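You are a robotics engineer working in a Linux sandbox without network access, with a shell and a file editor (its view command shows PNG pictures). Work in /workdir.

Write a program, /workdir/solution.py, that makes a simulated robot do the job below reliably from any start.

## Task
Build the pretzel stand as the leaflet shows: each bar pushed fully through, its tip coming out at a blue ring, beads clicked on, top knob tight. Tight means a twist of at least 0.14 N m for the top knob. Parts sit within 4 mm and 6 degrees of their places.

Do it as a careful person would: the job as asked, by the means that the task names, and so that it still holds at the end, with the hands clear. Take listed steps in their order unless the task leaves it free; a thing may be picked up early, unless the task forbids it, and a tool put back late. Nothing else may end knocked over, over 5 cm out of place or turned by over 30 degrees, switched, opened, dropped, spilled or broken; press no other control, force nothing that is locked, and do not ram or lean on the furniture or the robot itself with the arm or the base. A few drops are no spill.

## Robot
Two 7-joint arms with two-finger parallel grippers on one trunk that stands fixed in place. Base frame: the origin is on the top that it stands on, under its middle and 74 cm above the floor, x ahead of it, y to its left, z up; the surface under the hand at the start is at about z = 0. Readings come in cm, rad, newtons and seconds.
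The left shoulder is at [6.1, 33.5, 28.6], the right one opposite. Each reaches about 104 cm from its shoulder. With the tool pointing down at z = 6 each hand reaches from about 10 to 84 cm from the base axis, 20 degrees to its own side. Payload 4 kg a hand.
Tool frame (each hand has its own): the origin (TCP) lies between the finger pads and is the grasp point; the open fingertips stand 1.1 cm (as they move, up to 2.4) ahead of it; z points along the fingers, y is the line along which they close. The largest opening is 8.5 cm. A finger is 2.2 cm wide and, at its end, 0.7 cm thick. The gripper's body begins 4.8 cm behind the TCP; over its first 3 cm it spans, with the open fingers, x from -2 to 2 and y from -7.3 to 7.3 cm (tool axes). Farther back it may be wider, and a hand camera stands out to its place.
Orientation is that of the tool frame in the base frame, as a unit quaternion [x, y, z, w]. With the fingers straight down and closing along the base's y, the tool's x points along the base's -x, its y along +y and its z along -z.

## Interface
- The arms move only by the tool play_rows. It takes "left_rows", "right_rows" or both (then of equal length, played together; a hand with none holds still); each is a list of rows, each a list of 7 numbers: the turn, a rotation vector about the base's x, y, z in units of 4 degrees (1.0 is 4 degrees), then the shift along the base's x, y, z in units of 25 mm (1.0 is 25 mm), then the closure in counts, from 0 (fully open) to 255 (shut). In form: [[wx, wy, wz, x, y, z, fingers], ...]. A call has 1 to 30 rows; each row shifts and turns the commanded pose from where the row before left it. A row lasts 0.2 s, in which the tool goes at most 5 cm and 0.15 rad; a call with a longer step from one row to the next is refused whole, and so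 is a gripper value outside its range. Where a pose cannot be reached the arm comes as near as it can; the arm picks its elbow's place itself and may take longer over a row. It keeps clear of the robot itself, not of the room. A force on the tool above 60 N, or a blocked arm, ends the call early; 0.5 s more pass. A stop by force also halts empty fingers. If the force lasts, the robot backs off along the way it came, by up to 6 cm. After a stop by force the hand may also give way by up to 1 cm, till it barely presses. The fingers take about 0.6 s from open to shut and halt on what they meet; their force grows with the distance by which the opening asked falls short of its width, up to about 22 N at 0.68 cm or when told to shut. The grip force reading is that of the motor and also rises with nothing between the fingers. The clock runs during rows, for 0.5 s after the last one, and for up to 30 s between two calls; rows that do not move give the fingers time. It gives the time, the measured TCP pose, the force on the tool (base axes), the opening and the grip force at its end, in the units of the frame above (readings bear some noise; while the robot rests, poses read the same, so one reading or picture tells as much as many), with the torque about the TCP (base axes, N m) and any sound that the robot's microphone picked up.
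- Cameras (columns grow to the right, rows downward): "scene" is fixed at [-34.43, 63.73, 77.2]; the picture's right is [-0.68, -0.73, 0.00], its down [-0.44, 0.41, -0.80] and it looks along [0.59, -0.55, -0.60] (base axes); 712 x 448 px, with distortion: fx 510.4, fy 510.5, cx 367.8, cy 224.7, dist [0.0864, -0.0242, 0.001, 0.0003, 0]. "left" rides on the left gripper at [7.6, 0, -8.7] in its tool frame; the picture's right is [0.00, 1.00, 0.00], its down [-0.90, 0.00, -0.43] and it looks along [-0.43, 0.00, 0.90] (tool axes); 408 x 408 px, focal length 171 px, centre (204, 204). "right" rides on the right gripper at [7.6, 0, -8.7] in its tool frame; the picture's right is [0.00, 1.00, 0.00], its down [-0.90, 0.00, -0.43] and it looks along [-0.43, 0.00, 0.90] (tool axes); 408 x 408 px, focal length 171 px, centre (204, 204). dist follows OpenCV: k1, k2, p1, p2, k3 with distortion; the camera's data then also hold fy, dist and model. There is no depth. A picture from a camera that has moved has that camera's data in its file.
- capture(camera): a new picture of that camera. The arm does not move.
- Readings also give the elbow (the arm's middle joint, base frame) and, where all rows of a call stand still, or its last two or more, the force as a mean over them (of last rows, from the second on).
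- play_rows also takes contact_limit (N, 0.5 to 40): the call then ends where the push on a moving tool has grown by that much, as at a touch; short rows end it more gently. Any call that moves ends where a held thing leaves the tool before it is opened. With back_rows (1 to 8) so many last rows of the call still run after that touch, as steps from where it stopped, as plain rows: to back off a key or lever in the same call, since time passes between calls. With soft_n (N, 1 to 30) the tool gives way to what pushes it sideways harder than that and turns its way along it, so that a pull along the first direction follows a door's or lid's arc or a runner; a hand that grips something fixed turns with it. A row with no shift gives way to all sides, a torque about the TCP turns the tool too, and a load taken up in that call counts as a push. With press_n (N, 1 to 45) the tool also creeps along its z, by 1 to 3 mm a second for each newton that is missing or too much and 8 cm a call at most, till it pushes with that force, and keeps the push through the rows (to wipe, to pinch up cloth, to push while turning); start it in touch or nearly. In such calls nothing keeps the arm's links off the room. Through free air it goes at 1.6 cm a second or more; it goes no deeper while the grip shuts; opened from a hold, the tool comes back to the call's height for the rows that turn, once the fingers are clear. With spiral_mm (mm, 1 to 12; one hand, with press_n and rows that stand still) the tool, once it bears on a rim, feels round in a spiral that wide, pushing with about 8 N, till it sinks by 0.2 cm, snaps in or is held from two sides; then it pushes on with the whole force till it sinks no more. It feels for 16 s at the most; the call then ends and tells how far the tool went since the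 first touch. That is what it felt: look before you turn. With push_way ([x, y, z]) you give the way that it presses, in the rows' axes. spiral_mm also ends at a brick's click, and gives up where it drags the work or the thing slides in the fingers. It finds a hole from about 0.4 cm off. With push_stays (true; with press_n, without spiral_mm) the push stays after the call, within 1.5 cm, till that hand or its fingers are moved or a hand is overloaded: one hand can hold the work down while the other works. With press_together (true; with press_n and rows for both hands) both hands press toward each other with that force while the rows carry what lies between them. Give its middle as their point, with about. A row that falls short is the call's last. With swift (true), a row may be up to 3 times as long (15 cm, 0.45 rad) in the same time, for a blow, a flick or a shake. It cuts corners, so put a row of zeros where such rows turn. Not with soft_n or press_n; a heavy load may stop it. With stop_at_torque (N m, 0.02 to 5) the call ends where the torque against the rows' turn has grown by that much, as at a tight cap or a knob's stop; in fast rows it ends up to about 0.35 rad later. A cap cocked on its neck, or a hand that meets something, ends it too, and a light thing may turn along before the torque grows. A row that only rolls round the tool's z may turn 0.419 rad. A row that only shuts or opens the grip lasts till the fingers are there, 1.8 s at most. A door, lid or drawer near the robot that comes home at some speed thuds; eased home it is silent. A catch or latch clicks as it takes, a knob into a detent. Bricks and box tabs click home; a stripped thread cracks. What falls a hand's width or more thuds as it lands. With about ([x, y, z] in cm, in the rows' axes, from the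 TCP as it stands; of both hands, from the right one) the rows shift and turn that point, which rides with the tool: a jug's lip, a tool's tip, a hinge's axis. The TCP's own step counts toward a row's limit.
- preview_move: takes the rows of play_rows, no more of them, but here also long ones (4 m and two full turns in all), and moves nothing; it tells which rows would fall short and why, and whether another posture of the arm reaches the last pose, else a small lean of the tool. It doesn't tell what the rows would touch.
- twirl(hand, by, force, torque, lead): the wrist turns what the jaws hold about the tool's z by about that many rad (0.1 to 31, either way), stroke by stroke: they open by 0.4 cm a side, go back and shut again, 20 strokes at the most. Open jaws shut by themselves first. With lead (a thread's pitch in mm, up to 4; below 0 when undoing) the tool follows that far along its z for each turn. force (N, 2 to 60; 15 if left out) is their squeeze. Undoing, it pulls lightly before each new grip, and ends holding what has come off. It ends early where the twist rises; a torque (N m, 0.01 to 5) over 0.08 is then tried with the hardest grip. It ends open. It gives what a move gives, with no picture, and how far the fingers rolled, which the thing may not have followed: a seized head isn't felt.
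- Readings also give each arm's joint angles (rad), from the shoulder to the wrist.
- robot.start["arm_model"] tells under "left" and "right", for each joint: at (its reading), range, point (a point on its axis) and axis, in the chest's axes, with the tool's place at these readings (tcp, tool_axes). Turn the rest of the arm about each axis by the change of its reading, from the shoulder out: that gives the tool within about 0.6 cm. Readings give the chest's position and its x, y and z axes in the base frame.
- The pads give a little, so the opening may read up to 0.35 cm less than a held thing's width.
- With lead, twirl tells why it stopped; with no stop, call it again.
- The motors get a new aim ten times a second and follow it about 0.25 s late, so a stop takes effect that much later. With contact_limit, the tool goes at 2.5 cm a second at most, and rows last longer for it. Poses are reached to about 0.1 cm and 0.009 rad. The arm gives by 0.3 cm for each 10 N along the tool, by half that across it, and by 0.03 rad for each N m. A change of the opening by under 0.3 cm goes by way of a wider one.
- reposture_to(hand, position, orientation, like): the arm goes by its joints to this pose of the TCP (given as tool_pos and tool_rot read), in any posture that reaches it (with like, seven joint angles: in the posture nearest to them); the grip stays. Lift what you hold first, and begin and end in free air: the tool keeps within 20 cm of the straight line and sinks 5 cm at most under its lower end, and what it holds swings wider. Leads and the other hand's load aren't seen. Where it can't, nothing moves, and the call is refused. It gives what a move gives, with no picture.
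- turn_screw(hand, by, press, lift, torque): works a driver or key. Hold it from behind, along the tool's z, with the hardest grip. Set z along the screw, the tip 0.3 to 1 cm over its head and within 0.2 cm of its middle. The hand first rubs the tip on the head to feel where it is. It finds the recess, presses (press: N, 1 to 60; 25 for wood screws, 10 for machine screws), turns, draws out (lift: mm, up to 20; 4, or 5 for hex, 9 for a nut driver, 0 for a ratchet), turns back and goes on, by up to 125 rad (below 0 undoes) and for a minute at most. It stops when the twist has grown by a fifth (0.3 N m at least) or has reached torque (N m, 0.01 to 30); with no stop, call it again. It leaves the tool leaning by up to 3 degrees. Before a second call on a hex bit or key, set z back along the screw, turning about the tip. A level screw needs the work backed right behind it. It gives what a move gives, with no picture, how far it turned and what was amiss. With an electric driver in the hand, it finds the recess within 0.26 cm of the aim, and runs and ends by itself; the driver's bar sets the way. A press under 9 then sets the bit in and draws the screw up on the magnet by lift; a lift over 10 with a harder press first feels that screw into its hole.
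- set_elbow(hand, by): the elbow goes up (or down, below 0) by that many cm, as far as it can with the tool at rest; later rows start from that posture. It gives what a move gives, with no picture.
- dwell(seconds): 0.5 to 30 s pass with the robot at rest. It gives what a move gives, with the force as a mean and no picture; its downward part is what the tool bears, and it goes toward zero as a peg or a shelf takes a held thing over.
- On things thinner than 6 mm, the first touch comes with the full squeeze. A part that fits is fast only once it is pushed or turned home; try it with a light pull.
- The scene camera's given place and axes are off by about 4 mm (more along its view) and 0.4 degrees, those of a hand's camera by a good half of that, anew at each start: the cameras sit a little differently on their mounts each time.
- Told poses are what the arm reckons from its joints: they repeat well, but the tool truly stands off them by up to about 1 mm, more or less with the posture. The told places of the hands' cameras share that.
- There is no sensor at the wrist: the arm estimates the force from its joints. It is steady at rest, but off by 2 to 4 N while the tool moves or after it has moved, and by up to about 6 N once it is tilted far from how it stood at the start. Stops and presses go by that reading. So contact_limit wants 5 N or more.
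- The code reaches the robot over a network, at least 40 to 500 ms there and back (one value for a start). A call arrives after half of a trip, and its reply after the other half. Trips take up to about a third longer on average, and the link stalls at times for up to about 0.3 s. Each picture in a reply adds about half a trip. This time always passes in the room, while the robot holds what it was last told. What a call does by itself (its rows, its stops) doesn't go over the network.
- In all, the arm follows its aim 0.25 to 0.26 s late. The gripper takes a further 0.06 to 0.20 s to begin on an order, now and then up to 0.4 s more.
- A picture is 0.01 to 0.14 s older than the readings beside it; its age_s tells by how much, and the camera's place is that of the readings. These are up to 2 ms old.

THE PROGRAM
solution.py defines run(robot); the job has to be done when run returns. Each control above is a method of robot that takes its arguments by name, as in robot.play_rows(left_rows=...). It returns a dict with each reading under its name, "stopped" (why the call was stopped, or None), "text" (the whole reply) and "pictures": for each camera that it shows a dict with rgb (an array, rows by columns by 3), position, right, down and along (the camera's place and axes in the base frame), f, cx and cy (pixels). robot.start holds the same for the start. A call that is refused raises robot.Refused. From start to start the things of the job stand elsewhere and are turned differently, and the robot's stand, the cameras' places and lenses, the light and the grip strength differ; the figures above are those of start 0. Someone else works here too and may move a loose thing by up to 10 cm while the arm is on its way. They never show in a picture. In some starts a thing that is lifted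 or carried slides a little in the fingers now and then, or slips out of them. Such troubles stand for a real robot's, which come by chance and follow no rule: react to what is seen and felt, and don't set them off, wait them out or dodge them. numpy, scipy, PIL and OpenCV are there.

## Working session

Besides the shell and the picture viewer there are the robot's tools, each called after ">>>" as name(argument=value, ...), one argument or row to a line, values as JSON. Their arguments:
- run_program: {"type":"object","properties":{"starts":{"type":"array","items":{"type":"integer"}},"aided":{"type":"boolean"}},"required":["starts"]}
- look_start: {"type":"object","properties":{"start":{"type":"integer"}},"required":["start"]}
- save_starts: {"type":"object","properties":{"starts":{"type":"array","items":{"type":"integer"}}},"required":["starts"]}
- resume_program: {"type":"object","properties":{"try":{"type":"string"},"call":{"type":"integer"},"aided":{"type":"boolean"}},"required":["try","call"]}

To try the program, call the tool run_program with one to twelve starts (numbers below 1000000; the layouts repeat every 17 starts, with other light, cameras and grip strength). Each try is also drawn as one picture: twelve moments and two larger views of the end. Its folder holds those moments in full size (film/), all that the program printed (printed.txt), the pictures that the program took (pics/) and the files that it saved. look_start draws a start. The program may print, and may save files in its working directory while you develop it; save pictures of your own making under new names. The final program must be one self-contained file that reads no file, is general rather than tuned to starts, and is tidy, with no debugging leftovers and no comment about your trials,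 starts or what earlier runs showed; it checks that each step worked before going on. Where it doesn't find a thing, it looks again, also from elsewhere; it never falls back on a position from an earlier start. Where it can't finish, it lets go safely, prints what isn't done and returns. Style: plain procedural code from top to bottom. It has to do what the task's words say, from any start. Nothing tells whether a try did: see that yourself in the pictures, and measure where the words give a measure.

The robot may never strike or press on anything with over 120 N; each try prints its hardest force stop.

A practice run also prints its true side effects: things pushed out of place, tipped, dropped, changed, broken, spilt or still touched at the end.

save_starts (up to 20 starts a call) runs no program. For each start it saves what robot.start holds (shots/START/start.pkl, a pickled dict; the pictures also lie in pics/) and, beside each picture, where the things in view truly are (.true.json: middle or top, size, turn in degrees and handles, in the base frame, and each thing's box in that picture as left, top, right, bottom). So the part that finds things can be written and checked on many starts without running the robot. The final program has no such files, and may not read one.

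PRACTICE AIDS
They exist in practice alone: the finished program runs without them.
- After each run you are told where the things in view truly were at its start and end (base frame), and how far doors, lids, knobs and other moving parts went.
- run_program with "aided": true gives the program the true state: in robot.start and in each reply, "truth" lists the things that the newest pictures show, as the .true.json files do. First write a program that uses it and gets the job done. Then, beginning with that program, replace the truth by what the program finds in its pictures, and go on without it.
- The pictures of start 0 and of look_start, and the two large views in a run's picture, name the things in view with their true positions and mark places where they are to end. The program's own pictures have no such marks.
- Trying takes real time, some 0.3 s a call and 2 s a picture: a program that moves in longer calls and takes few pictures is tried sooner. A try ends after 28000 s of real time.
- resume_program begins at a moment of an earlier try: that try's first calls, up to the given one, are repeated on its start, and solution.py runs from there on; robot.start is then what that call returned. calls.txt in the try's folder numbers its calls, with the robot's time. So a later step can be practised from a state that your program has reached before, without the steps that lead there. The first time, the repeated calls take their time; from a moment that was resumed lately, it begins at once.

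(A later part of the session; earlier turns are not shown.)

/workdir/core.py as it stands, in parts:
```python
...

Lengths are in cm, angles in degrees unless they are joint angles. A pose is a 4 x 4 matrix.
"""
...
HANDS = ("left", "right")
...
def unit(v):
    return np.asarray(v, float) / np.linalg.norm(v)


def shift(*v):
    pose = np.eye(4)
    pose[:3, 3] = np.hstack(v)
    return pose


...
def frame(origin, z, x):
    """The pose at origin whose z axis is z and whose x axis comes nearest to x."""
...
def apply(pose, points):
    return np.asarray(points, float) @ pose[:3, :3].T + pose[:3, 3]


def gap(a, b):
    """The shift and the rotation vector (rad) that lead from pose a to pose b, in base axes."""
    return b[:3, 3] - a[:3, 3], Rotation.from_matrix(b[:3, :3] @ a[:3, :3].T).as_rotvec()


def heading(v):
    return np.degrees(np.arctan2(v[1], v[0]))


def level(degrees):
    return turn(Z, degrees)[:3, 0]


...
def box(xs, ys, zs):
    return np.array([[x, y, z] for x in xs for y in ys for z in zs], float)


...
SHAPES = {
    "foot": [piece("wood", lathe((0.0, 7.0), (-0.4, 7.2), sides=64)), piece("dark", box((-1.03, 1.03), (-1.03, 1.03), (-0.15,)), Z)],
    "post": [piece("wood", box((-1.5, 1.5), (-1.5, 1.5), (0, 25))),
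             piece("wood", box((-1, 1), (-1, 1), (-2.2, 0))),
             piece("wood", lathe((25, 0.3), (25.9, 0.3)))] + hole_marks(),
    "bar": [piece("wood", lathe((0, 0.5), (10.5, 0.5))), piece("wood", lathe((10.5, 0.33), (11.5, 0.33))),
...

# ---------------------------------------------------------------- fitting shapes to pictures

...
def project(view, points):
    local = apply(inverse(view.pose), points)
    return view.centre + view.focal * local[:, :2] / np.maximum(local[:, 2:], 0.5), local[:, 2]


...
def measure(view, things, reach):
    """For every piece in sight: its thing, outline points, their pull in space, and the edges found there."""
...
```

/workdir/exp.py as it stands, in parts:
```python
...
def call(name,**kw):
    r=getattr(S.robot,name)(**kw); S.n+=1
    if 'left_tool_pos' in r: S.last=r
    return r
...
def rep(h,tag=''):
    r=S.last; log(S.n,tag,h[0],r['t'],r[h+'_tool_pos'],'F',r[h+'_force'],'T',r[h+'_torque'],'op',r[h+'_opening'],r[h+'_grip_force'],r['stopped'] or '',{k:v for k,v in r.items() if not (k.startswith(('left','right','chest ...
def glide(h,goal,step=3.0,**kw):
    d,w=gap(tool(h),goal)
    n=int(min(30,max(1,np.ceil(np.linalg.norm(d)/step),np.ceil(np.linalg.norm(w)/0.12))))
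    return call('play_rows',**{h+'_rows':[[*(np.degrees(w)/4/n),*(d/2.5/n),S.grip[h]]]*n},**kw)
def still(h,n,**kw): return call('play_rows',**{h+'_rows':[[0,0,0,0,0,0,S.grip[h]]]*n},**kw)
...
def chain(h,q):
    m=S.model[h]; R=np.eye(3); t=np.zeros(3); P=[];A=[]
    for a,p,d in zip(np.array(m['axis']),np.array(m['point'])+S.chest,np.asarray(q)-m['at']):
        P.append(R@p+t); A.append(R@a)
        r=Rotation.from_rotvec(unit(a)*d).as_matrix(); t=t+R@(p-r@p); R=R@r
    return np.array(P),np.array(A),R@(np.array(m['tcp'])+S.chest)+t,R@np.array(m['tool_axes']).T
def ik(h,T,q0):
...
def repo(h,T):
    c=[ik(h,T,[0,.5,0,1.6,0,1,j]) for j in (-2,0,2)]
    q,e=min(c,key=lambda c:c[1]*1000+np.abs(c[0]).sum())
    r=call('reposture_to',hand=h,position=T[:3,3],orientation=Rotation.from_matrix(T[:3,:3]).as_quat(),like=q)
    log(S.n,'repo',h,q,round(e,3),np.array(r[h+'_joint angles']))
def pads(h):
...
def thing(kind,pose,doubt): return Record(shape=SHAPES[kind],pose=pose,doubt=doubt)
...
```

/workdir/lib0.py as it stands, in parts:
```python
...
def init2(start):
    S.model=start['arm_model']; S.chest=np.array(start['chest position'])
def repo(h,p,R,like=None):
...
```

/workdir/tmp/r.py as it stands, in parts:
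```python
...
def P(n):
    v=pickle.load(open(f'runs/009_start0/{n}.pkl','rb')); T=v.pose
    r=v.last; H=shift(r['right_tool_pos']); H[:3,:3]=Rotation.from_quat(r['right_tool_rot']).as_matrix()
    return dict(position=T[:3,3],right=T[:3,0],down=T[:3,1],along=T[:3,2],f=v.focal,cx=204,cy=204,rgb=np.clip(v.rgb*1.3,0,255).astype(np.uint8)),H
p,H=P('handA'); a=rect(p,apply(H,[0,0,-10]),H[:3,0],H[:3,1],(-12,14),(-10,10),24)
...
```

View /workdir/tmp/a.png

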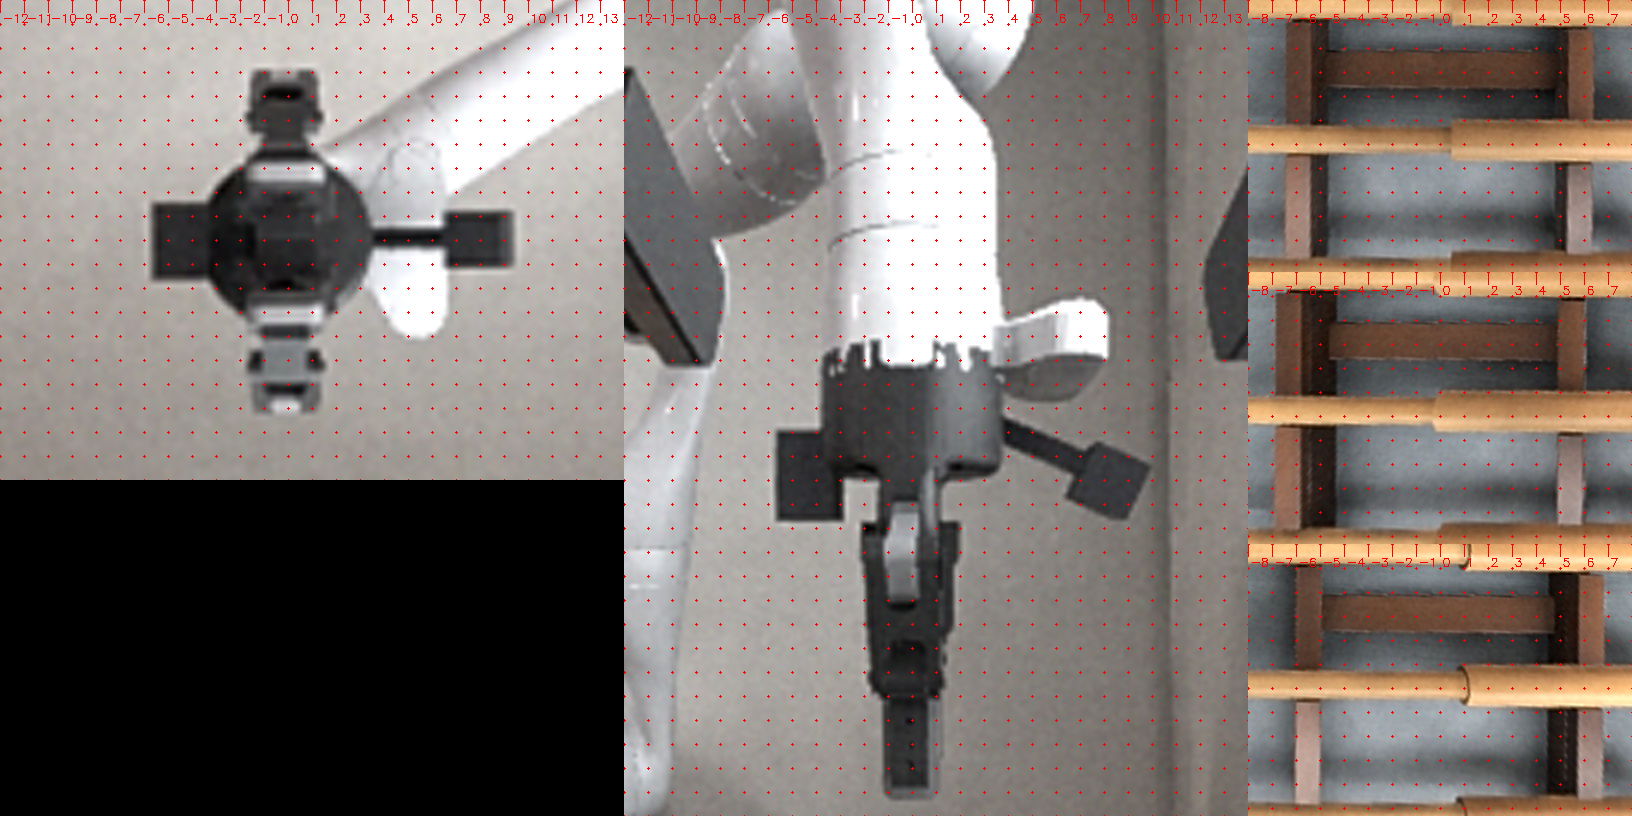

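```bash
cd /workdir; cat > arm.py <<'E'


# ---------------------------------------------------------------- the robot's state

state = Record()
FIXED = (0, 0, 0, 0, 0, 0)
MOUNT = frame([7.6, 0, -8.7], [-0.43, 0, 0.9028], Y)
SHUT = 255


class Trouble(Exception):
    """A step did not work out."""


def other(hand):
    return HANDS[hand == "left"]


def call(name, **arguments):
    reply = getattr(state.robot, name)(**arguments)
    if "left_tool_pos" in reply:
        state.reading = reply
        for hand, load in state.load.items():
            if load:
                load.pose = tool(hand) @ load.in_hand
    return reply


def read(hand, name):
    return np.array(state.reading[f"{hand}_{name}"], float)


def tool(hand):
    pose = shift(read(hand, "tool_pos"))
    pose[:3, :3] = Rotation.from_quat(read(hand, "tool_rot")).as_matrix()
    return pose


def fingertip(opening):
    """How far the fingertips stand ahead of the TCP."""
    return np.sqrt(33.05 - (opening / 2 - 0.55) ** 2) - 3.3


# ---------------------------------------------------------------- reach and clearance

def kinematics(hand, postures):
    """The joints' points and axes and the tool's pose, for each posture."""
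    arm, chest = state.arms[hand], state.chest
    pose = np.tile(np.eye(4), (len(postures), 1, 1))
    points, axes = [], []
    for point, axis, angle in zip(arm["point"] + chest, np.array(arm["axis"]), (postures - arm["at"]).T):
        points.append(pose[:, :3, :3] @ point + pose[:, :3, 3])
        axes.append(pose[:, :3, :3] @ axis)
        joint = np.tile(np.eye(4), (len(postures), 1, 1))
        joint[:, :3, :3] = Rotation.from_rotvec(np.outer(angle, unit(axis))).as_matrix()
        joint[:, :3, 3] = point - joint[:, :3, :3] @ point
        pose = pose @ joint
    x, _, z = np.array(arm["tool_axes"])
    return np.stack(points, 1), np.stack(axes, 1), pose @ frame(arm["tcp"] + chest, z, x)


def solve(hand, goals, postures, rounds):
    """Postures that reach the goals, found from the given ones with the upper arm's roll kept; and which do."""
    for _ in range(rounds):
        points, axes, pose = kinematics(hand, postures)
        miss = np.hstack([(goals[:, :3, 3] - pose[:, :3, 3]) / 30,
                          Rotation.from_matrix(goals[:, :3, :3] @ pose[:, :3, :3].transpose(0, 2, 1)).as_rotvec()])
        effect = np.concatenate([np.cross(axes, pose[:, None, :3, 3] - points) / 30, axes], 2)
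        effect[:, 2] = 0
        step = (effect @ np.linalg.solve(effect.transpose(0, 2, 1) @ effect + 1e-3 * np.eye(6), miss[..., None]))[..., 0]
        postures = postures + step * np.minimum(1, 0.5 / (abs(step).max(1, keepdims=True) + 1e-9))
    return postures, np.linalg.norm(miss, axis=1) < 0.005


def first_postures(hand, goals):
    """Elbow-up postures for the goals: several elbow swings, with the wrist either way over."""
    swings = np.array([0, 0.45, -0.45, 0.9, -0.9, 1.35, -1.35])
    owner = np.repeat(np.arange(len(goals)), len(swings))
    arm = state.arms[hand]
    wrist = apply_all(goals[owner], np.array([[0, 0, -31.0]]))[:, 0] - arm["point"][0]
    seeds = np.tile([0, 0.5, 0, 1.6, 0, 1.0, 0], (len(owner), 1))
    seeds[:, 0] = np.arctan2(wrist[:, 1], wrist[:, 0]) * arm["axis"][0][2]
    seeds[:, 2] = np.tile(swings, len(goals))
    postures, reached = solve(hand, goals[owner], seeds, 22)
    postures, owner = postures[reached], owner[reached]
    flipped = postures * [1, 1, 1, 1, 1, -1, 1] + np.pi * np.array([0, 0, 0, 0, 1, 0, 1])
    return (np.vstack([postures, flipped]) + np.pi) % (2 * np.pi) - np.pi, np.tile(owner, 2)


def apply_all(poses, points):
    return points @ poses[:, :3, :3].transpose(0, 2, 1) + poses[:, None, :3, 3]


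def chain_of_balls(a, b, radius, count):
    return np.column_stack([np.linspace(a, b, count), np.full(count, radius)])


def placed(pose, balls):
    return np.column_stack([apply(pose, balls[:, :3]), balls[:, 3]])


def hand_balls(opening):
    half, tip = opening / 2, fingertip(opening)
    sided = np.array([[0, half + 0.35, tip - 1, 1.0], [0, half + 1.4, tip - 4.3, 1.7], [0, 4.3, -6.3, 2.3], [5.5, 2.6, -15.5, 2.4]])
    return np.vstack([sided, sided * [1, -1, 1, 1], [[0, 0, -7, 2.3], [-4.3, 0, -10, 2.3], [8.2, 0, -9.9, 1.9], [0, 0, -12.5, 4.2]],
                      chain_of_balls(-17 * Z, -27 * Z, 4.3, 3)])


def arm_balls(hand, postures, opening, load=None):
    """The arm as balls (centres for each posture, radii): upper arm and forearm first, then the hand and its load."""
    points, _, pose = kinematics(hand, postures)
    links = [points[:, a, None] + np.linspace(start, 1, 6)[:, None] * (points[:, b] - points[:, a])[:, None]
             for a, b, start in ((1, 3, 0.15), (3, 5, 0.17))]
    balls = hand_balls(opening)
    if load:
        balls = np.vstack([balls, placed(load.in_hand, BALLS[load.kind])])
    return np.concatenate([*links, apply_all(pose, balls[:, :3])], 1), np.hstack([np.full(6, 5.8), np.full(6, 5.2), balls[:, 3]])


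BALLS = {
    "foot": np.array([[*(radius * level(a) - 1.5 * Z), 1.9] for radius, step in ((5.7, 24), (2.7, 60)) for a in range(0, 360, step)]),
    "post": chain_of_balls(-0.7 * Z, 24.2 * Z, 1.9, 13),
    "bar": np.vstack([chain_of_balls(0.7 * Z, 11 * Z, 0.6, 9), chain_of_balls(-0.6 * Z, -7 * Z, 0.8, 6), [[0, 0, -8.55, 1.15]]]),
    "bead": np.array([[0, 0, 0, 1.15]]),
    "knob": np.array([[0, 0, 0, 1.8]]),
}
TRUNK = np.vstack([[[0, 0, 2, 5.5], [4, 0, 10, 4.5], [-5, 0, 10, 4.5]], chain_of_balls(14 * Z, 100 * Z, 3.0, 22)])
ROOM = np.array([[-30, -66, 0], [67, 85, 95]])


def shoulders():
    return np.vstack([chain_of_balls([*state.arms[hand]["point"][0][:2], 2], state.arms[hand]["point"][1] + state.chest, 5.5, 7)
                      for hand in HANDS] + [[[*(state.arms[hand]["point"][1] + state.chest), 7]] for hand in HANDS])


def obstacles(hand, ignore=()):
    """All that this hand must keep off, as balls. The other arm counts with some room to spare."""
    skipped = [id(thing) for thing in [*ignore, *state.load.values()]]
    balls = [placed(thing.pose, BALLS[thing.kind]) for thing in state.things if id(thing) not in skipped]
    rival = other(hand)
    centres, radii = arm_balls(rival, read(rival, "joint angles")[None], read(rival, "opening"),
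                               None if any(thing is state.load[rival] for thing in ignore) else state.load[rival])
    return np.vstack([*balls, state.scenery, TRUNK, np.column_stack([centres[0], radii + np.clip(radii - 2, 0, 1.5)])])


def distances(centres, radii, balls):
    squares = (centres ** 2).sum(-1)[..., None] - 2 * centres @ balls[:, :3].T + (balls[:, :3] ** 2).sum(1)
    return (np.sqrt(np.maximum(squares, 0)) - balls[:, 3]).min(-1) - radii


def clearance(hand, postures, balls, opening, load=None):
    """The least free space round the arm, for each posture."""
    centres, radii = arm_balls(hand, postures, opening, load)
    room = np.minimum(centres - ROOM[0], ROOM[1] - centres).min(-1) - radii + 0.2 * (radii < 1.2)
    upper_arm = np.linalg.norm(centres[:, 12:, None] - centres[:, None, :4], axis=-1).min(-1) - radii[12:] - 6.5
    return np.hstack([room, distances(centres, radii, balls), distances(centres[:, 8:], radii[8:], shoulders()), upper_arm]).min(1)


def within_limits(hand, postures):
    low, high = np.array(state.arms[hand]["range"]).T
    margin = np.array([0.2, 0.2, 0.2, 0.08, 0.2, 0.1, 0.2])
    return ((postures > low + margin) & (postures < high - margin)).all(1) & (postures[:, 3] > 0.3)


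def rank(hand, options, opening=None, ignore=(), load=None):
    """Sorts out the options that the arm can follow, best first.

    An option has a cost and a course of poses. The arm travels to the first one, which must stand clear of
    everything, and goes straight through the others, where it may meet the things to ignore.
    """
    opening = read(hand, "opening") if opening is None else opening
    load = load or state.load[hand]
    courses = np.array([option.course for option in options])
    first, owner = first_postures(hand, courses[:, 0])
    postures, free, near = first, np.full(len(first), np.inf), obstacles(hand, ignore)
    for k in range(courses.shape[1]):
        keep = within_limits(hand, postures)
        if k and len(owner):
            postures, reached = solve(hand, courses[owner, k], postures, 8)
            keep = reached & within_limits(hand, postures)
        first, owner, postures, free = first[keep], owner[keep], postures[keep], free[keep]
        if not len(owner):
            return []
        free = np.minimum(free, clearance(hand, postures, near, opening) if k
                          else clearance(hand, postures, obstacles(hand), opening, load) - 0.3)
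        first, owner, postures, free = first[free > 0], owner[free > 0], postures[free > 0], free[free > 0]
    cost = (np.array([option.cost for option in options])[owner] + 0.6 * abs(first[:, 2]) + 0.5 * (first[:, 5] < 0)
            + 0.15 * abs(first - read(hand, "joint angles")).sum(1) - 0.3 * np.minimum(free, 3))
    return [Record(**vars(options[owner[k]]), posture=first[k]) for k in np.argsort(cost)]


def between(postures, step):
    """The postures along a path through these, at most step (rad) apart."""
    legs = [np.linspace(a, b, int(abs(b - a).max() / step) + 2)[1:] for a, b in zip(postures, postures[1:])]
    return np.vstack(legs)


def find_way(hand, goal):
    """A free path of postures to this one, or None."""
    start, balls, opening, load = read(hand, "joint angles"), obstacles(hand), read(hand, "opening"), state.load[hand]
    ends = np.array([start, goal])
    at_ends = clearance(hand, ends, balls, opening, load)
    count = 500
    shares = np.sort(state.random.uniform(-0.1, 1.1, (count, 2, 1)), axis=1)
    spread = np.linspace(0.05, 1, count)[:, None, None] * [0.6, 0.5, 0.4, 0.5, 0.6, 0.6, 0.7]
    vias = start + shares * (goal - start) + spread * (state.random.normal(size=(count, 2, 7)) - [0, 0.8, 0, 0, 0, 0, 0])
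    for path in [ends] + [np.array([start, *pair, goal]) for pair in vias if within_limits(hand, pair).all()]:
        for step in (0.3, 0.03):
            postures = between(path, step)
            wanted = np.minimum(2.5, (at_ends - 0.1 + 4 * abs(postures[:, None] - ends).max(2)).min(1))
            if (clearance(hand, postures, balls, opening, load) < wanted).any():
                break
        else:
            return path
    return None


# ---------------------------------------------------------------- moving

PARKED = np.array([0, -0.35, 0, 1.9, 0, 0.5, 0])


def travel(hand, goal, pose=None):
    """Takes the arm through free air to a posture. Tells whether it got there."""
    path = find_way(hand, goal)
    if path is None:
        return False
    legs = between(path, 1.0)
    poses = kinematics(hand, legs)[2]
    poses[-1] = poses[-1] if pose is None else pose
    for posture, pose in zip(legs, poses):
        try:
            reply = call("reposture_to", hand=hand, position=pose[:3, 3].tolist(), like=posture.tolist(),
                         orientation=Rotation.from_matrix(pose[:3, :3]).as_quat().tolist())
        except state.robot.Refused:
            return False
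        check_load(hand)
        if reply["stopped"] or abs(read(hand, "joint angles") - posture).max() > 0.6:
            return False
    return True


def go(hand, options, **details):
    """Takes the arm to the start of the best option that it can follow, and returns that option."""
    for option in rank(hand, options, **details)[:6]:
        if travel(hand, option.posture, option.course[0]):
            return option
    raise Trouble(f"the {hand} arm finds no way to its place")


def park(hand):
    if abs(read(hand, "joint angles") - PARKED).max() > 0.2 and not any(travel(hand, PARKED) for _ in range(3)):
        raise Trouble(f"the {hand} arm cannot get out of the way")


def play(hand, rows, **options):
    reply = call("play_rows", **{f"{hand}_rows": [[*map(float, row), state.closure[hand]] for row in rows]}, **options)
    check_load(hand)
    return reply


def glide(hand, goal, pace=2.0, **options):
    """A straight move of the tool, at most pace cm a row. Tells whether it went through without a stop."""
    way, twist = gap(tool(hand), goal)
    count = int(np.ceil(max(np.linalg.norm(way) / pace, np.linalg.norm(twist) / 0.08, 1)))
    row = np.hstack([np.degrees(twist) / 4, way / 2.5]) / count
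    return not any(play(hand, [row] * min(30, count - k), **options)["stopped"] for k in range(0, count, 30))


def settle(hand, goal):
    """Brings the tool as exactly to a near pose as its joints' friction lets it."""
    for _ in range(4):
        glide(hand, goal, 1.0)
        way, twist = gap(tool(hand), goal)
        if np.linalg.norm(way) < 0.06 and np.linalg.norm(twist) < 0.006:
            break


def stay(hand, rows=2, **options):
    return play(hand, np.zeros((rows, 6)), **options)


def open_to(hand, width):
    state.load[hand] = None
    state.closure[hand] = int(np.clip(round((8.5 - width) * 30), 0, SHUT))
    stay(hand, 1)


def shut(hand):
    state.closure[hand] = SHUT
    stay(hand, 1)
    return float(read(hand, "opening"))


def check_load(hand):
    load = state.load[hand]
    if load and read(hand, "opening") < load.width - 0.6:
        state.load[hand] = None
        raise Trouble(f"the {load.kind} slipped out of the {hand} hand")


def look(hand):
    """A picture from a hand's camera, placed by the tool's pose and the camera's mount."""
    picture = call("capture", camera=hand)["pictures"][hand]
    view = Record(hand=hand, rgb=picture["rgb"].astype(np.float32), base=tool(hand) @ MOUNT, mount=state.mount[hand],
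                  centre=np.array([picture["cx"], picture["cy"]]) - 0.5, focal=picture["f"])
    view.pose = view.base @ view.mount.pose
    view.covered = np.zeros(view.rgb.shape[:2], np.float32)
    view.covered[280:] = 1
    for owner in HANDS:
        for corners in finger_boxes(read(owner, "opening")):
            pixels, depth = project(view, apply(tool(owner), corners))
            if depth.min() > 1:
                cv2.fillConvexPoly(view.covered, cv2.convexHull(np.round(pixels).astype(np.int32)), 1)
    view.covered = cv2.dilate(view.covered, np.ones((3, 3)))
    return view


def finger_boxes(opening):
    half, tip = opening / 2, fingertip(opening)
    for side in (1, -1):
        yield box((-1.1, 1.1), (side * half, side * (half + 0.7)), (tip - 3.75, tip))
        yield box((-1.4, 1.4), (side * (half + 0.7), side * (half + 1.4)), (tip - 6, tip - 1))
        yield box((-2, 2), (side * (half + 0.2), side * 6.5), (-9, tip - 4))


def begin(robot):
    state.robot, state.reading = robot, robot.start
    state.arms, state.chest = robot.start["arm_model"], np.array(robot.start["chest position"])
    state.closure = {hand: 0 for hand in HANDS}
    state.load = {hand: None for hand in HANDS}
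    state.mount = {hand: Record(pose=np.eye(4), doubt=[0.3] * 6) for hand in HANDS}
    state.things, state.scenery = [], np.zeros((0, 4))
    state.random = np.random.default_rng(0)


def new_thing(kind, pose):
    return Record(kind=kind, shape=SHAPES[kind], pose=pose, doubt=FIXED, match=0, seen=0)
E
cat > dbg.py <<'E'


# ---- debugging hooks (practice only)
import pickle, time, sys
np.set_printoptions(precision=2,suppress=True,linewidth=200)
DBG=Record(n=0,k=0,t0=time.time())
def log(*a): print(DBG.n,*a,file=open('log.txt','a'))
_call=call
def call(name,**kw):
    try: r=_call(name,**kw)
    except state.robot.Refused as e:
        DBG.n+=1; log('REFUSED',name,e,{k:np.round(v,2).tolist() if isinstance(v,list) else v for k,v in kw.items() if 'rows' not in k}); raise
    DBG.n+=1
    ex={k:v for k,v in r.items() if not (k.startswith(('left','right','chest','pictures')) or k in('t','text','truth','taken')) and v}
    h=kw.get('hand') or ('left' if 'left_rows' in kw else 'right')
    if name!='capture':
        print(DBG.n,sys._getframe(1).f_code.co_name,name,h[0],r['t'],r[h+'_tool_pos'],'F',r[h+'_force'],'T',r[h+'_torque'],'op',r[h+'_opening'],'q',np.round(r[h+'_joint angles'],2).tolist(),{k:v for k,v in kw.items() if k not in('left_rows','right_rows','hand','position','orientation','like')} or '',ex or '',file=open('calls.log','a'))
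    if ex: log('  !',name,h,ex)
    return r
def rep(h,tag=''):
    r=state.reading; log(tag,h[0],r[h+'_tool_pos'],'F',r[h+'_force'],'T',r[h+'_torque'],'op',r[h+'_opening'])
_look=look
def look(hand):
    v=_look(hand); v.n=DBG.n
    d=dict(vars(v)); d['rgb']=v.rgb.astype(np.uint8); d['covered']=v.covered.astype(np.uint8); d['reading']={k:x for k,x in state.reading.items() if k not in('pictures','text')}
    pickle.dump(d,open(f'v{v.n:04d}.pkl','wb')); return v
def draw(view,things,name,s=2):
    im=cv2.resize(np.clip(view.rgb[...,::-1],0,255).astype(np.uint8),None,fx=s,fy=s,interpolation=cv2.INTER_CUBIC)
    for e in measure(view,things,1.5):
        for p,o,st in zip(e.pixels,e.offset,e.strength):
            cv2.circle(im,tuple(np.round((p+.5)*s-.5).astype(int)),1 if s>2 else 0,(0,255,0) if st>8 and abs(o)<1 else (0,0,255),-1)
    cv2.imwrite(name+'.png',im)
def show(t,tag=''): log(tag,t.kind,t.pose[:3,3],'z',np.round(t.pose[:3,2],3).tolist(),'hx',round(heading(t.pose[:3,0]),1),'m',round(t.match,2),t.seen)
def save_state(tag=None):
    d={k:v for k,v in vars(state).items() if k not in('robot','reading')}
    pickle.dump(d,open(f'state{DBG.n:04d}.pkl','wb')); log('STATE',tag or '')
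def load_state(robot,path):
    vars(state).update(pickle.load(open(path,'rb'))); state.robot,state.reading=robot,robot.start
    DBG.n=int(path[-8:-4])
    for t in state.things: t.shape=SHAPES[t.kind]
E
cat > tmp/t1.py <<'E'
import pickle,time
exec(open('core.py').read()+open('arm.py').read())
np.set_printoptions(precision=2,suppress=True,linewidth=200)
s=pickle.load(open('shots/0/start.pkl','rb')); begin(Record(start=s))
state.reading=dict(s); state.reading['left_joint angles']=PARKED; state.reading['right_joint angles']=PARKED
print(kinematics('left',PARKED[None])[2][0])
BARG=frame([1.2,0,-3.7],[-1,0,1],[1,0,1])
def ok(h,course,op=3):
    r=rank(h,[Record(cost=0,course=course)],opening=op); return len(r)
for beta in (-90,-105,-75):
  print('beta',beta)
  for x in (30,34,38,42,46):
    row=[]
    for y in (-12,-6,0,6,12,18):
        d=level(beta); S=np.array([x,y,0.]); c=''
        c+=str(min(9,min(ok('left',[frame(S+z*Z-d*(1.5+s),d,Z)@BARG for s in (13,6,0)]) for z in (13.5,25.5))))
        c+=str(min(9,min(ok('right',[frame(S+z*Z+d*s,-d,Z) for s in (16,11)]) for z in (13.5,25.5))))
        c+=str(min(9,ok('right',[frame(S+26.5*Z+d*1.3,-d-Z,-Z)@shift(0,0,s) for s in (-8,0)])))
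        c+=str(min(9,min(ok('left',[frame(S+z*Z-d*s,d,Z) for s in (16,9)]) for z in (13.5,25.5))))
        row.append(c)
    print(x,row)
t=time.time(); print(len(rank('right',[Record(cost=0,course=[frame([30,-20,z],-Z,level(a)) for z in (10,3)]) for a in range(0,360,10)])),time.time()-t)
E
python3 tmp/t1.py
```

```text
[[ 0.46 -0.    0.89 50.45]
 [-0.   -1.    0.   32.85]
 [ 0.89 -0.   -0.46 54.49]
 [ 0.    0.    0.    1.  ]]
beta -90
30 ['0290', '0290', '0090', '0095', '2095', '9096']
34 ['9195', '9294', '9393', '9395', '9495', '9696']
38 ['9193', '9293', '9194', '9295', '9295', '9395']
42 ['9195', '9195', '9295', '9295', '9296', '9495']
46 ['9194', '9195', '9295', '9295', '9396', '9496']
beta -105
30 ['9035', '9045', '9065', '9096', '9096', '9095']
34 ['9095', '9095', '9095', '9095', '9095', '9095']
38 ['9295', '9095', '9096', '9096', '9095', '9095']
42 ['9296', '9196', '9196', '9096', '9095', '8094']
46 ['9197', '9197', '9197', '9397', '8495', '8594']
beta -75
30 ['0190', '0290', '0390', '0290', '0490', '0595']
34 ['0190', '0190', '0290', '0290', '0490', '0595']
38 ['0190', '0390', '0390', '0290', '6495', '9595']
42 ['9290', '5390', '8393', '9593', '9696', '9695']
46 ['9295', '9495', '9493', '9693', '9795', '9795']
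363 0.07849240303039551
```

```bash
cd /workdir && ls && cat core.py
```

```text
arm.py
core.py
dbg.py
e1.py
e2.py
exp.py
lib0.py
pics
runs
shots
solution.py
start0
tmp
"""Builds the pretzel stand: post into the foot, four bars with their beads, then the top knob.

Lengths are in cm, angles in degrees unless they are joint angles. A pose is a 4 x 4 matrix.
"""
from types import SimpleNamespace as Record

import cv2
import numpy as np
from scipy.spatial.transform import Rotation

X, Y, Z = np.eye(3)
HANDS = ("left", "right")


# ---------------------------------------------------------------- geometry

def unit(v):
    return np.asarray(v, float) / np.linalg.norm(v)


def shift(*v):
    pose = np.eye(4)
    pose[:3, 3] = np.hstack(v)
    return pose


def turn(axis, degrees):
    pose = np.eye(4)
    pose[:3, :3] = Rotation.from_rotvec(unit(axis) * np.radians(degrees)).as_matrix()
    return pose


def frame(origin, z, x):
    """The pose at origin whose z axis is z and whose x axis comes nearest to x."""
    z = unit(z)
    x = unit(x - z * np.dot(x, z))
    pose = shift(origin)
    pose[:3, :3] = np.column_stack([x, np.cross(z, x), z])
    return pose


def nudge(step):
    """The pose change for three shifts and a rotation vector in rad."""
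    pose = shift(step[:3])
    pose[:3, :3] = Rotation.from_rotvec(step[3:]).as_matrix()
    return pose


def inverse(pose):
    return np.linalg.inv(pose)


def apply(pose, points):
    return np.asarray(points, float) @ pose[:3, :3].T + pose[:3, 3]


def gap(a, b):
    """The shift and the rotation vector (rad) that lead from pose a to pose b, in base axes."""
    return b[:3, 3] - a[:3, 3], Rotation.from_matrix(b[:3, :3] @ a[:3, :3].T).as_rotvec()


def heading(v):
    return np.degrees(np.arctan2(v[1], v[0]))


def level(degrees):
    return turn(Z, degrees)[:3, 0]


# ---------------------------------------------------------------- the parts, as sets of convex pieces

def box(xs, ys, zs):
    return np.array([[x, y, z] for x in xs for y in ys for z in zs], float)


def lathe(*profile, sides=32):
    """The corners of a turned piece about z, from (z, radius) pairs."""
    angles = np.arange(sides) * 2 * np.pi / sides
    return np.array([[r * np.cos(a), r * np.sin(a), z] for z, r in profile for a in angles])


def piece(colour, corners, facing=None):
    """A convex solid, or with facing a flat mark that is seen from that side only."""
    return Record(colour=colour, corners=corners, facing=facing)


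HOLE_HEIGHTS = (10.5, 14.5, 18.5, 22.5)
ENTRY_SIDES = (0, -90, 180, 90)
BALL = [(-1.05, 0.52), (-0.6, 1.0), (0.0, 1.15), (0.6, 1.0), (1.05, 0.52)]


def entry(k):
    """The plain mouth of hole k in the post's frame, with z leading in and x up."""
    out = level(ENTRY_SIDES[k])
    return frame(1.5 * out + HOLE_HEIGHTS[k] * Z, -out, Z)


def hole_marks():
    marks = []
    for k in range(4):
        way = entry(k)[:3, 2]
        marks.append(piece("dark", apply(entry(k), lathe((0.15, 0.55))), -way))
        marks.append(piece("blue", apply(entry(k), lathe((3.0, 1.28))), way))
        marks.append(piece("wood", apply(entry(k), lathe((3.0, 0.72))), way))
    return marks


SHAPES = {
    "foot": [piece("wood", lathe((0.0, 7.0), (-0.4, 7.2), sides=64)), piece("dark", box((-1.03, 1.03), (-1.03, 1.03), (-0.15,)), Z)],
    "post": [piece("wood", box((-1.5, 1.5), (-1.5, 1.5), (0, 25))),
             piece("wood", box((-1, 1), (-1, 1), (-2.2, 0))),
             piece("wood", lathe((25, 0.3), (25.9, 0.3)))] + hole_marks(),
    "bar": [piece("wood", lathe((0, 0.5), (10.5, 0.5))), piece("wood", lathe((10.5, 0.33), (11.5, 0.33))),
            piece("wood", lathe((-7.5, 0.75), (0, 0.75))), piece("wood", lathe(*BALL) - 8.55 * Z)],
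    "bead": [piece("blue", lathe(*BALL))],
    "knob": [piece("brown", lathe(*[(1.8 * np.sin(a), 1.75 * np.cos(a)) for a in np.linspace(-1.2, 1.2, 13)]))],
}


# ---------------------------------------------------------------- fitting shapes to pictures

TINTS = {"wood": (1, 0, -1), "brown": (1, 0, -1), "blue": (-1, 0, 1), "dark": (-0.6, -0.4, 0), "finger": (-0.3, -0.4, -0.3)}


def project(view, points):
    local = apply(inverse(view.pose), points)
    return view.centre + view.focal * local[:, :2] / np.maximum(local[:, 2:], 0.5), local[:, 2]


def sample(image, pixels):
    pixels = pixels.astype(np.float32)
    return cv2.remap(image, pixels[..., 0], pixels[..., 1], cv2.INTER_LINEAR, borderMode=cv2.BORDER_REPLICATE)


def outline(view, part, pose):
    """The outline of one piece in a picture: its polygon, and points along it with their outward normals."""
    corners = apply(pose, part.corners)
    pixels, depth = project(view, corners)
    if part.facing is not None and pose[:3, :3] @ part.facing @ unit(view.pose[:3, 3] - corners.mean(0)) < 0.25:
        return None
    if depth.max() < 1:
        return None
    ring = cv2.convexHull(pixels.astype(np.float32), returnPoints=False)[:, 0]
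    ring = np.append(ring, ring[0])
    sides = np.diff(pixels[ring], axis=0)
    lengths = np.maximum(np.linalg.norm(sides, axis=1), 1e-6)
    normals = np.column_stack([sides[:, 1], -sides[:, 0]]) / lengths[:, None]
    run = np.append(0, np.cumsum(lengths))
    at = np.arange(0.5, run[-1], max(1.5, run[-1] / 400))
    side = np.searchsorted(run, at) - 1
    points = np.column_stack([np.interp(at, run, column) for column in corners[ring].T])
    return Record(part=part, corners=pixels[ring[:-1]], sides=normals, near=depth.min(), points=points, normals=normals[side])


def covers(shape, pixels, margin):
    return (pixels @ shape.sides.T - (shape.corners * shape.sides).sum(1)).max(1) < margin


def find_edges(view, colour, pixels, normals, reach):
    """How far along each normal the picture steps out of this colour, and how strongly."""
    steps = np.arange(-reach - 1.5, reach + 1.6, 0.5)
    profile = sample(view.rgb, pixels[:, None] + steps[:, None] * normals[:, None]) @ TINTS[colour]
    fall = profile[:, :-4] - profile[:, 4:]
    steps = steps[2:-2]
    peaks = (fall[:, 1:-1] >= fall[:, :-2]) & (fall[:, 1:-1] >= fall[:, 2:])
    score = peaks * fall[:, 1:-1] * np.exp(-0.5 * (steps[1:-1] / reach) ** 2)
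    rows, best = np.arange(len(pixels)), score.argmax(1) + 1
    before, peak, after = (fall[rows, best + k] for k in (-1, 0, 1))
    offset = steps[best] + 0.25 * (after - before) / np.maximum(2 * peak - before - after, 1e-3)
    return offset, np.where(score.max(1) > 0, peak, 0)


def measure(view, things, reach):
    """For every piece in sight: its thing, outline points, their pull in space, and the edges found there."""
    shapes = [(thing, outline(view, part, thing.pose)) for thing in things for part in thing.shape]
    shapes = [(thing, shape) for thing, shape in shapes if shape]
    for thing, shape in shapes:
        pixels, depth = project(view, shape.points)
        shown = (depth > 2) & (pixels > 3).all(1) & (pixels < np.array(view.rgb.shape[1::-1]) - 4).all(1)
        shown &= sample(view.covered, pixels[None])[0] < 0.5
        for owner, other in shapes:
            if other is shape or other.part.facing is not None or (owner is thing and shape.part.facing is not None):
                continue
            behind = other.near > depth if other.part.colour != shape.part.colour else np.zeros(len(depth), bool)
            shown &= behind | ~covers(other, pixels + shape.normals, 0.8)
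        if shown.any():
            pixels, depth, normals = pixels[shown], depth[shown], shape.normals[shown]
            offset, strength = find_edges(view, shape.part.colour, pixels, normals, reach)
            slope = np.column_stack([normals * view.focal, -((pixels - view.centre) * normals).sum(1)]) / depth[:, None]
            yield Record(thing=thing, part=shape.part, points=shape.points[shown], pixels=pixels, normals=normals,
                         pull=slope @ view.pose[:3, :3].T, offset=offset, strength=strength)


def leverage(pose, points, pull):
    """How the offsets change with a small shift and turn of a body, in its own axes."""
    local = pull @ pose[:3, :3]
    return np.hstack([local, np.cross(apply(inverse(pose), points), local)])


def fit(views, things, mounts=(), reaches=(6, 4, 3, 2, 2, 1.5, 1.5)):
    """Moves things (and camera mounts) till their outlines lie on the pictures' edges.

    Each body's doubt holds how far it may be off in its own six ways (cm, degrees). Each thing gets a match,
    the share of its outline that the pictures confirm, and the number of points that this rests on.
    """
    bodies = [body for body in [*things, *mounts] if np.any(body.doubt)]
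    slot = {id(body): slice(6 * k, 6 * k + 6) for k, body in enumerate(bodies)}
    doubt = np.hstack([np.asarray(body.doubt, float) * np.repeat([1, np.pi / 180], 3) for body in bodies] + [[]])
    prior = 1 / np.maximum(doubt, 1e-6) ** 2
    moved = np.zeros(len(prior))
    for reach in reaches:
        rows, edges = [], []
        for view in views:
            view.pose = view.base @ view.mount.pose
            for edge in measure(view, things, reach):
                row = np.zeros((len(edge.offset), len(prior)))
                if id(edge.thing) in slot:
                    row[:, slot[id(edge.thing)]] = leverage(edge.thing.pose, edge.points, edge.pull)
                if id(view.mount) in slot:
                    row[:, slot[id(view.mount)]] = -leverage(view.pose, edge.points, edge.pull)
                rows.append(row)
                edges.append(edge)
        if not edges:
            break
        rows, offset = np.vstack(rows), np.hstack([edge.offset for edge in edges])
        trust = np.clip(np.hstack([edge.strength for edge in edges]) / 25 - 0.2, 0, 1)
        step = np.zeros(len(prior))
        for width in (reach, reach / 2, reach / 3):
            weight = trust / (1 + ((offset - rows @ step) / width) ** 2) ** 2
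            step = np.linalg.solve(rows.T * weight @ rows + np.diag(prior), rows.T @ (weight * offset) - prior * moved)
        moved += step
        for body in bodies:
            body.pose = body.pose @ nudge(step[slot[id(body)]])
    for thing in things:
        good = [(edge.strength > 8) & (abs(edge.offset) < 1) for edge in edges if edge.thing is thing]
        thing.seen = sum(len(g) for g in good)
        thing.match = sum(g.sum() for g in good) / max(thing.seen, 1)
    for view in views:
        view.pose = view.base @ view.mount.pose
```

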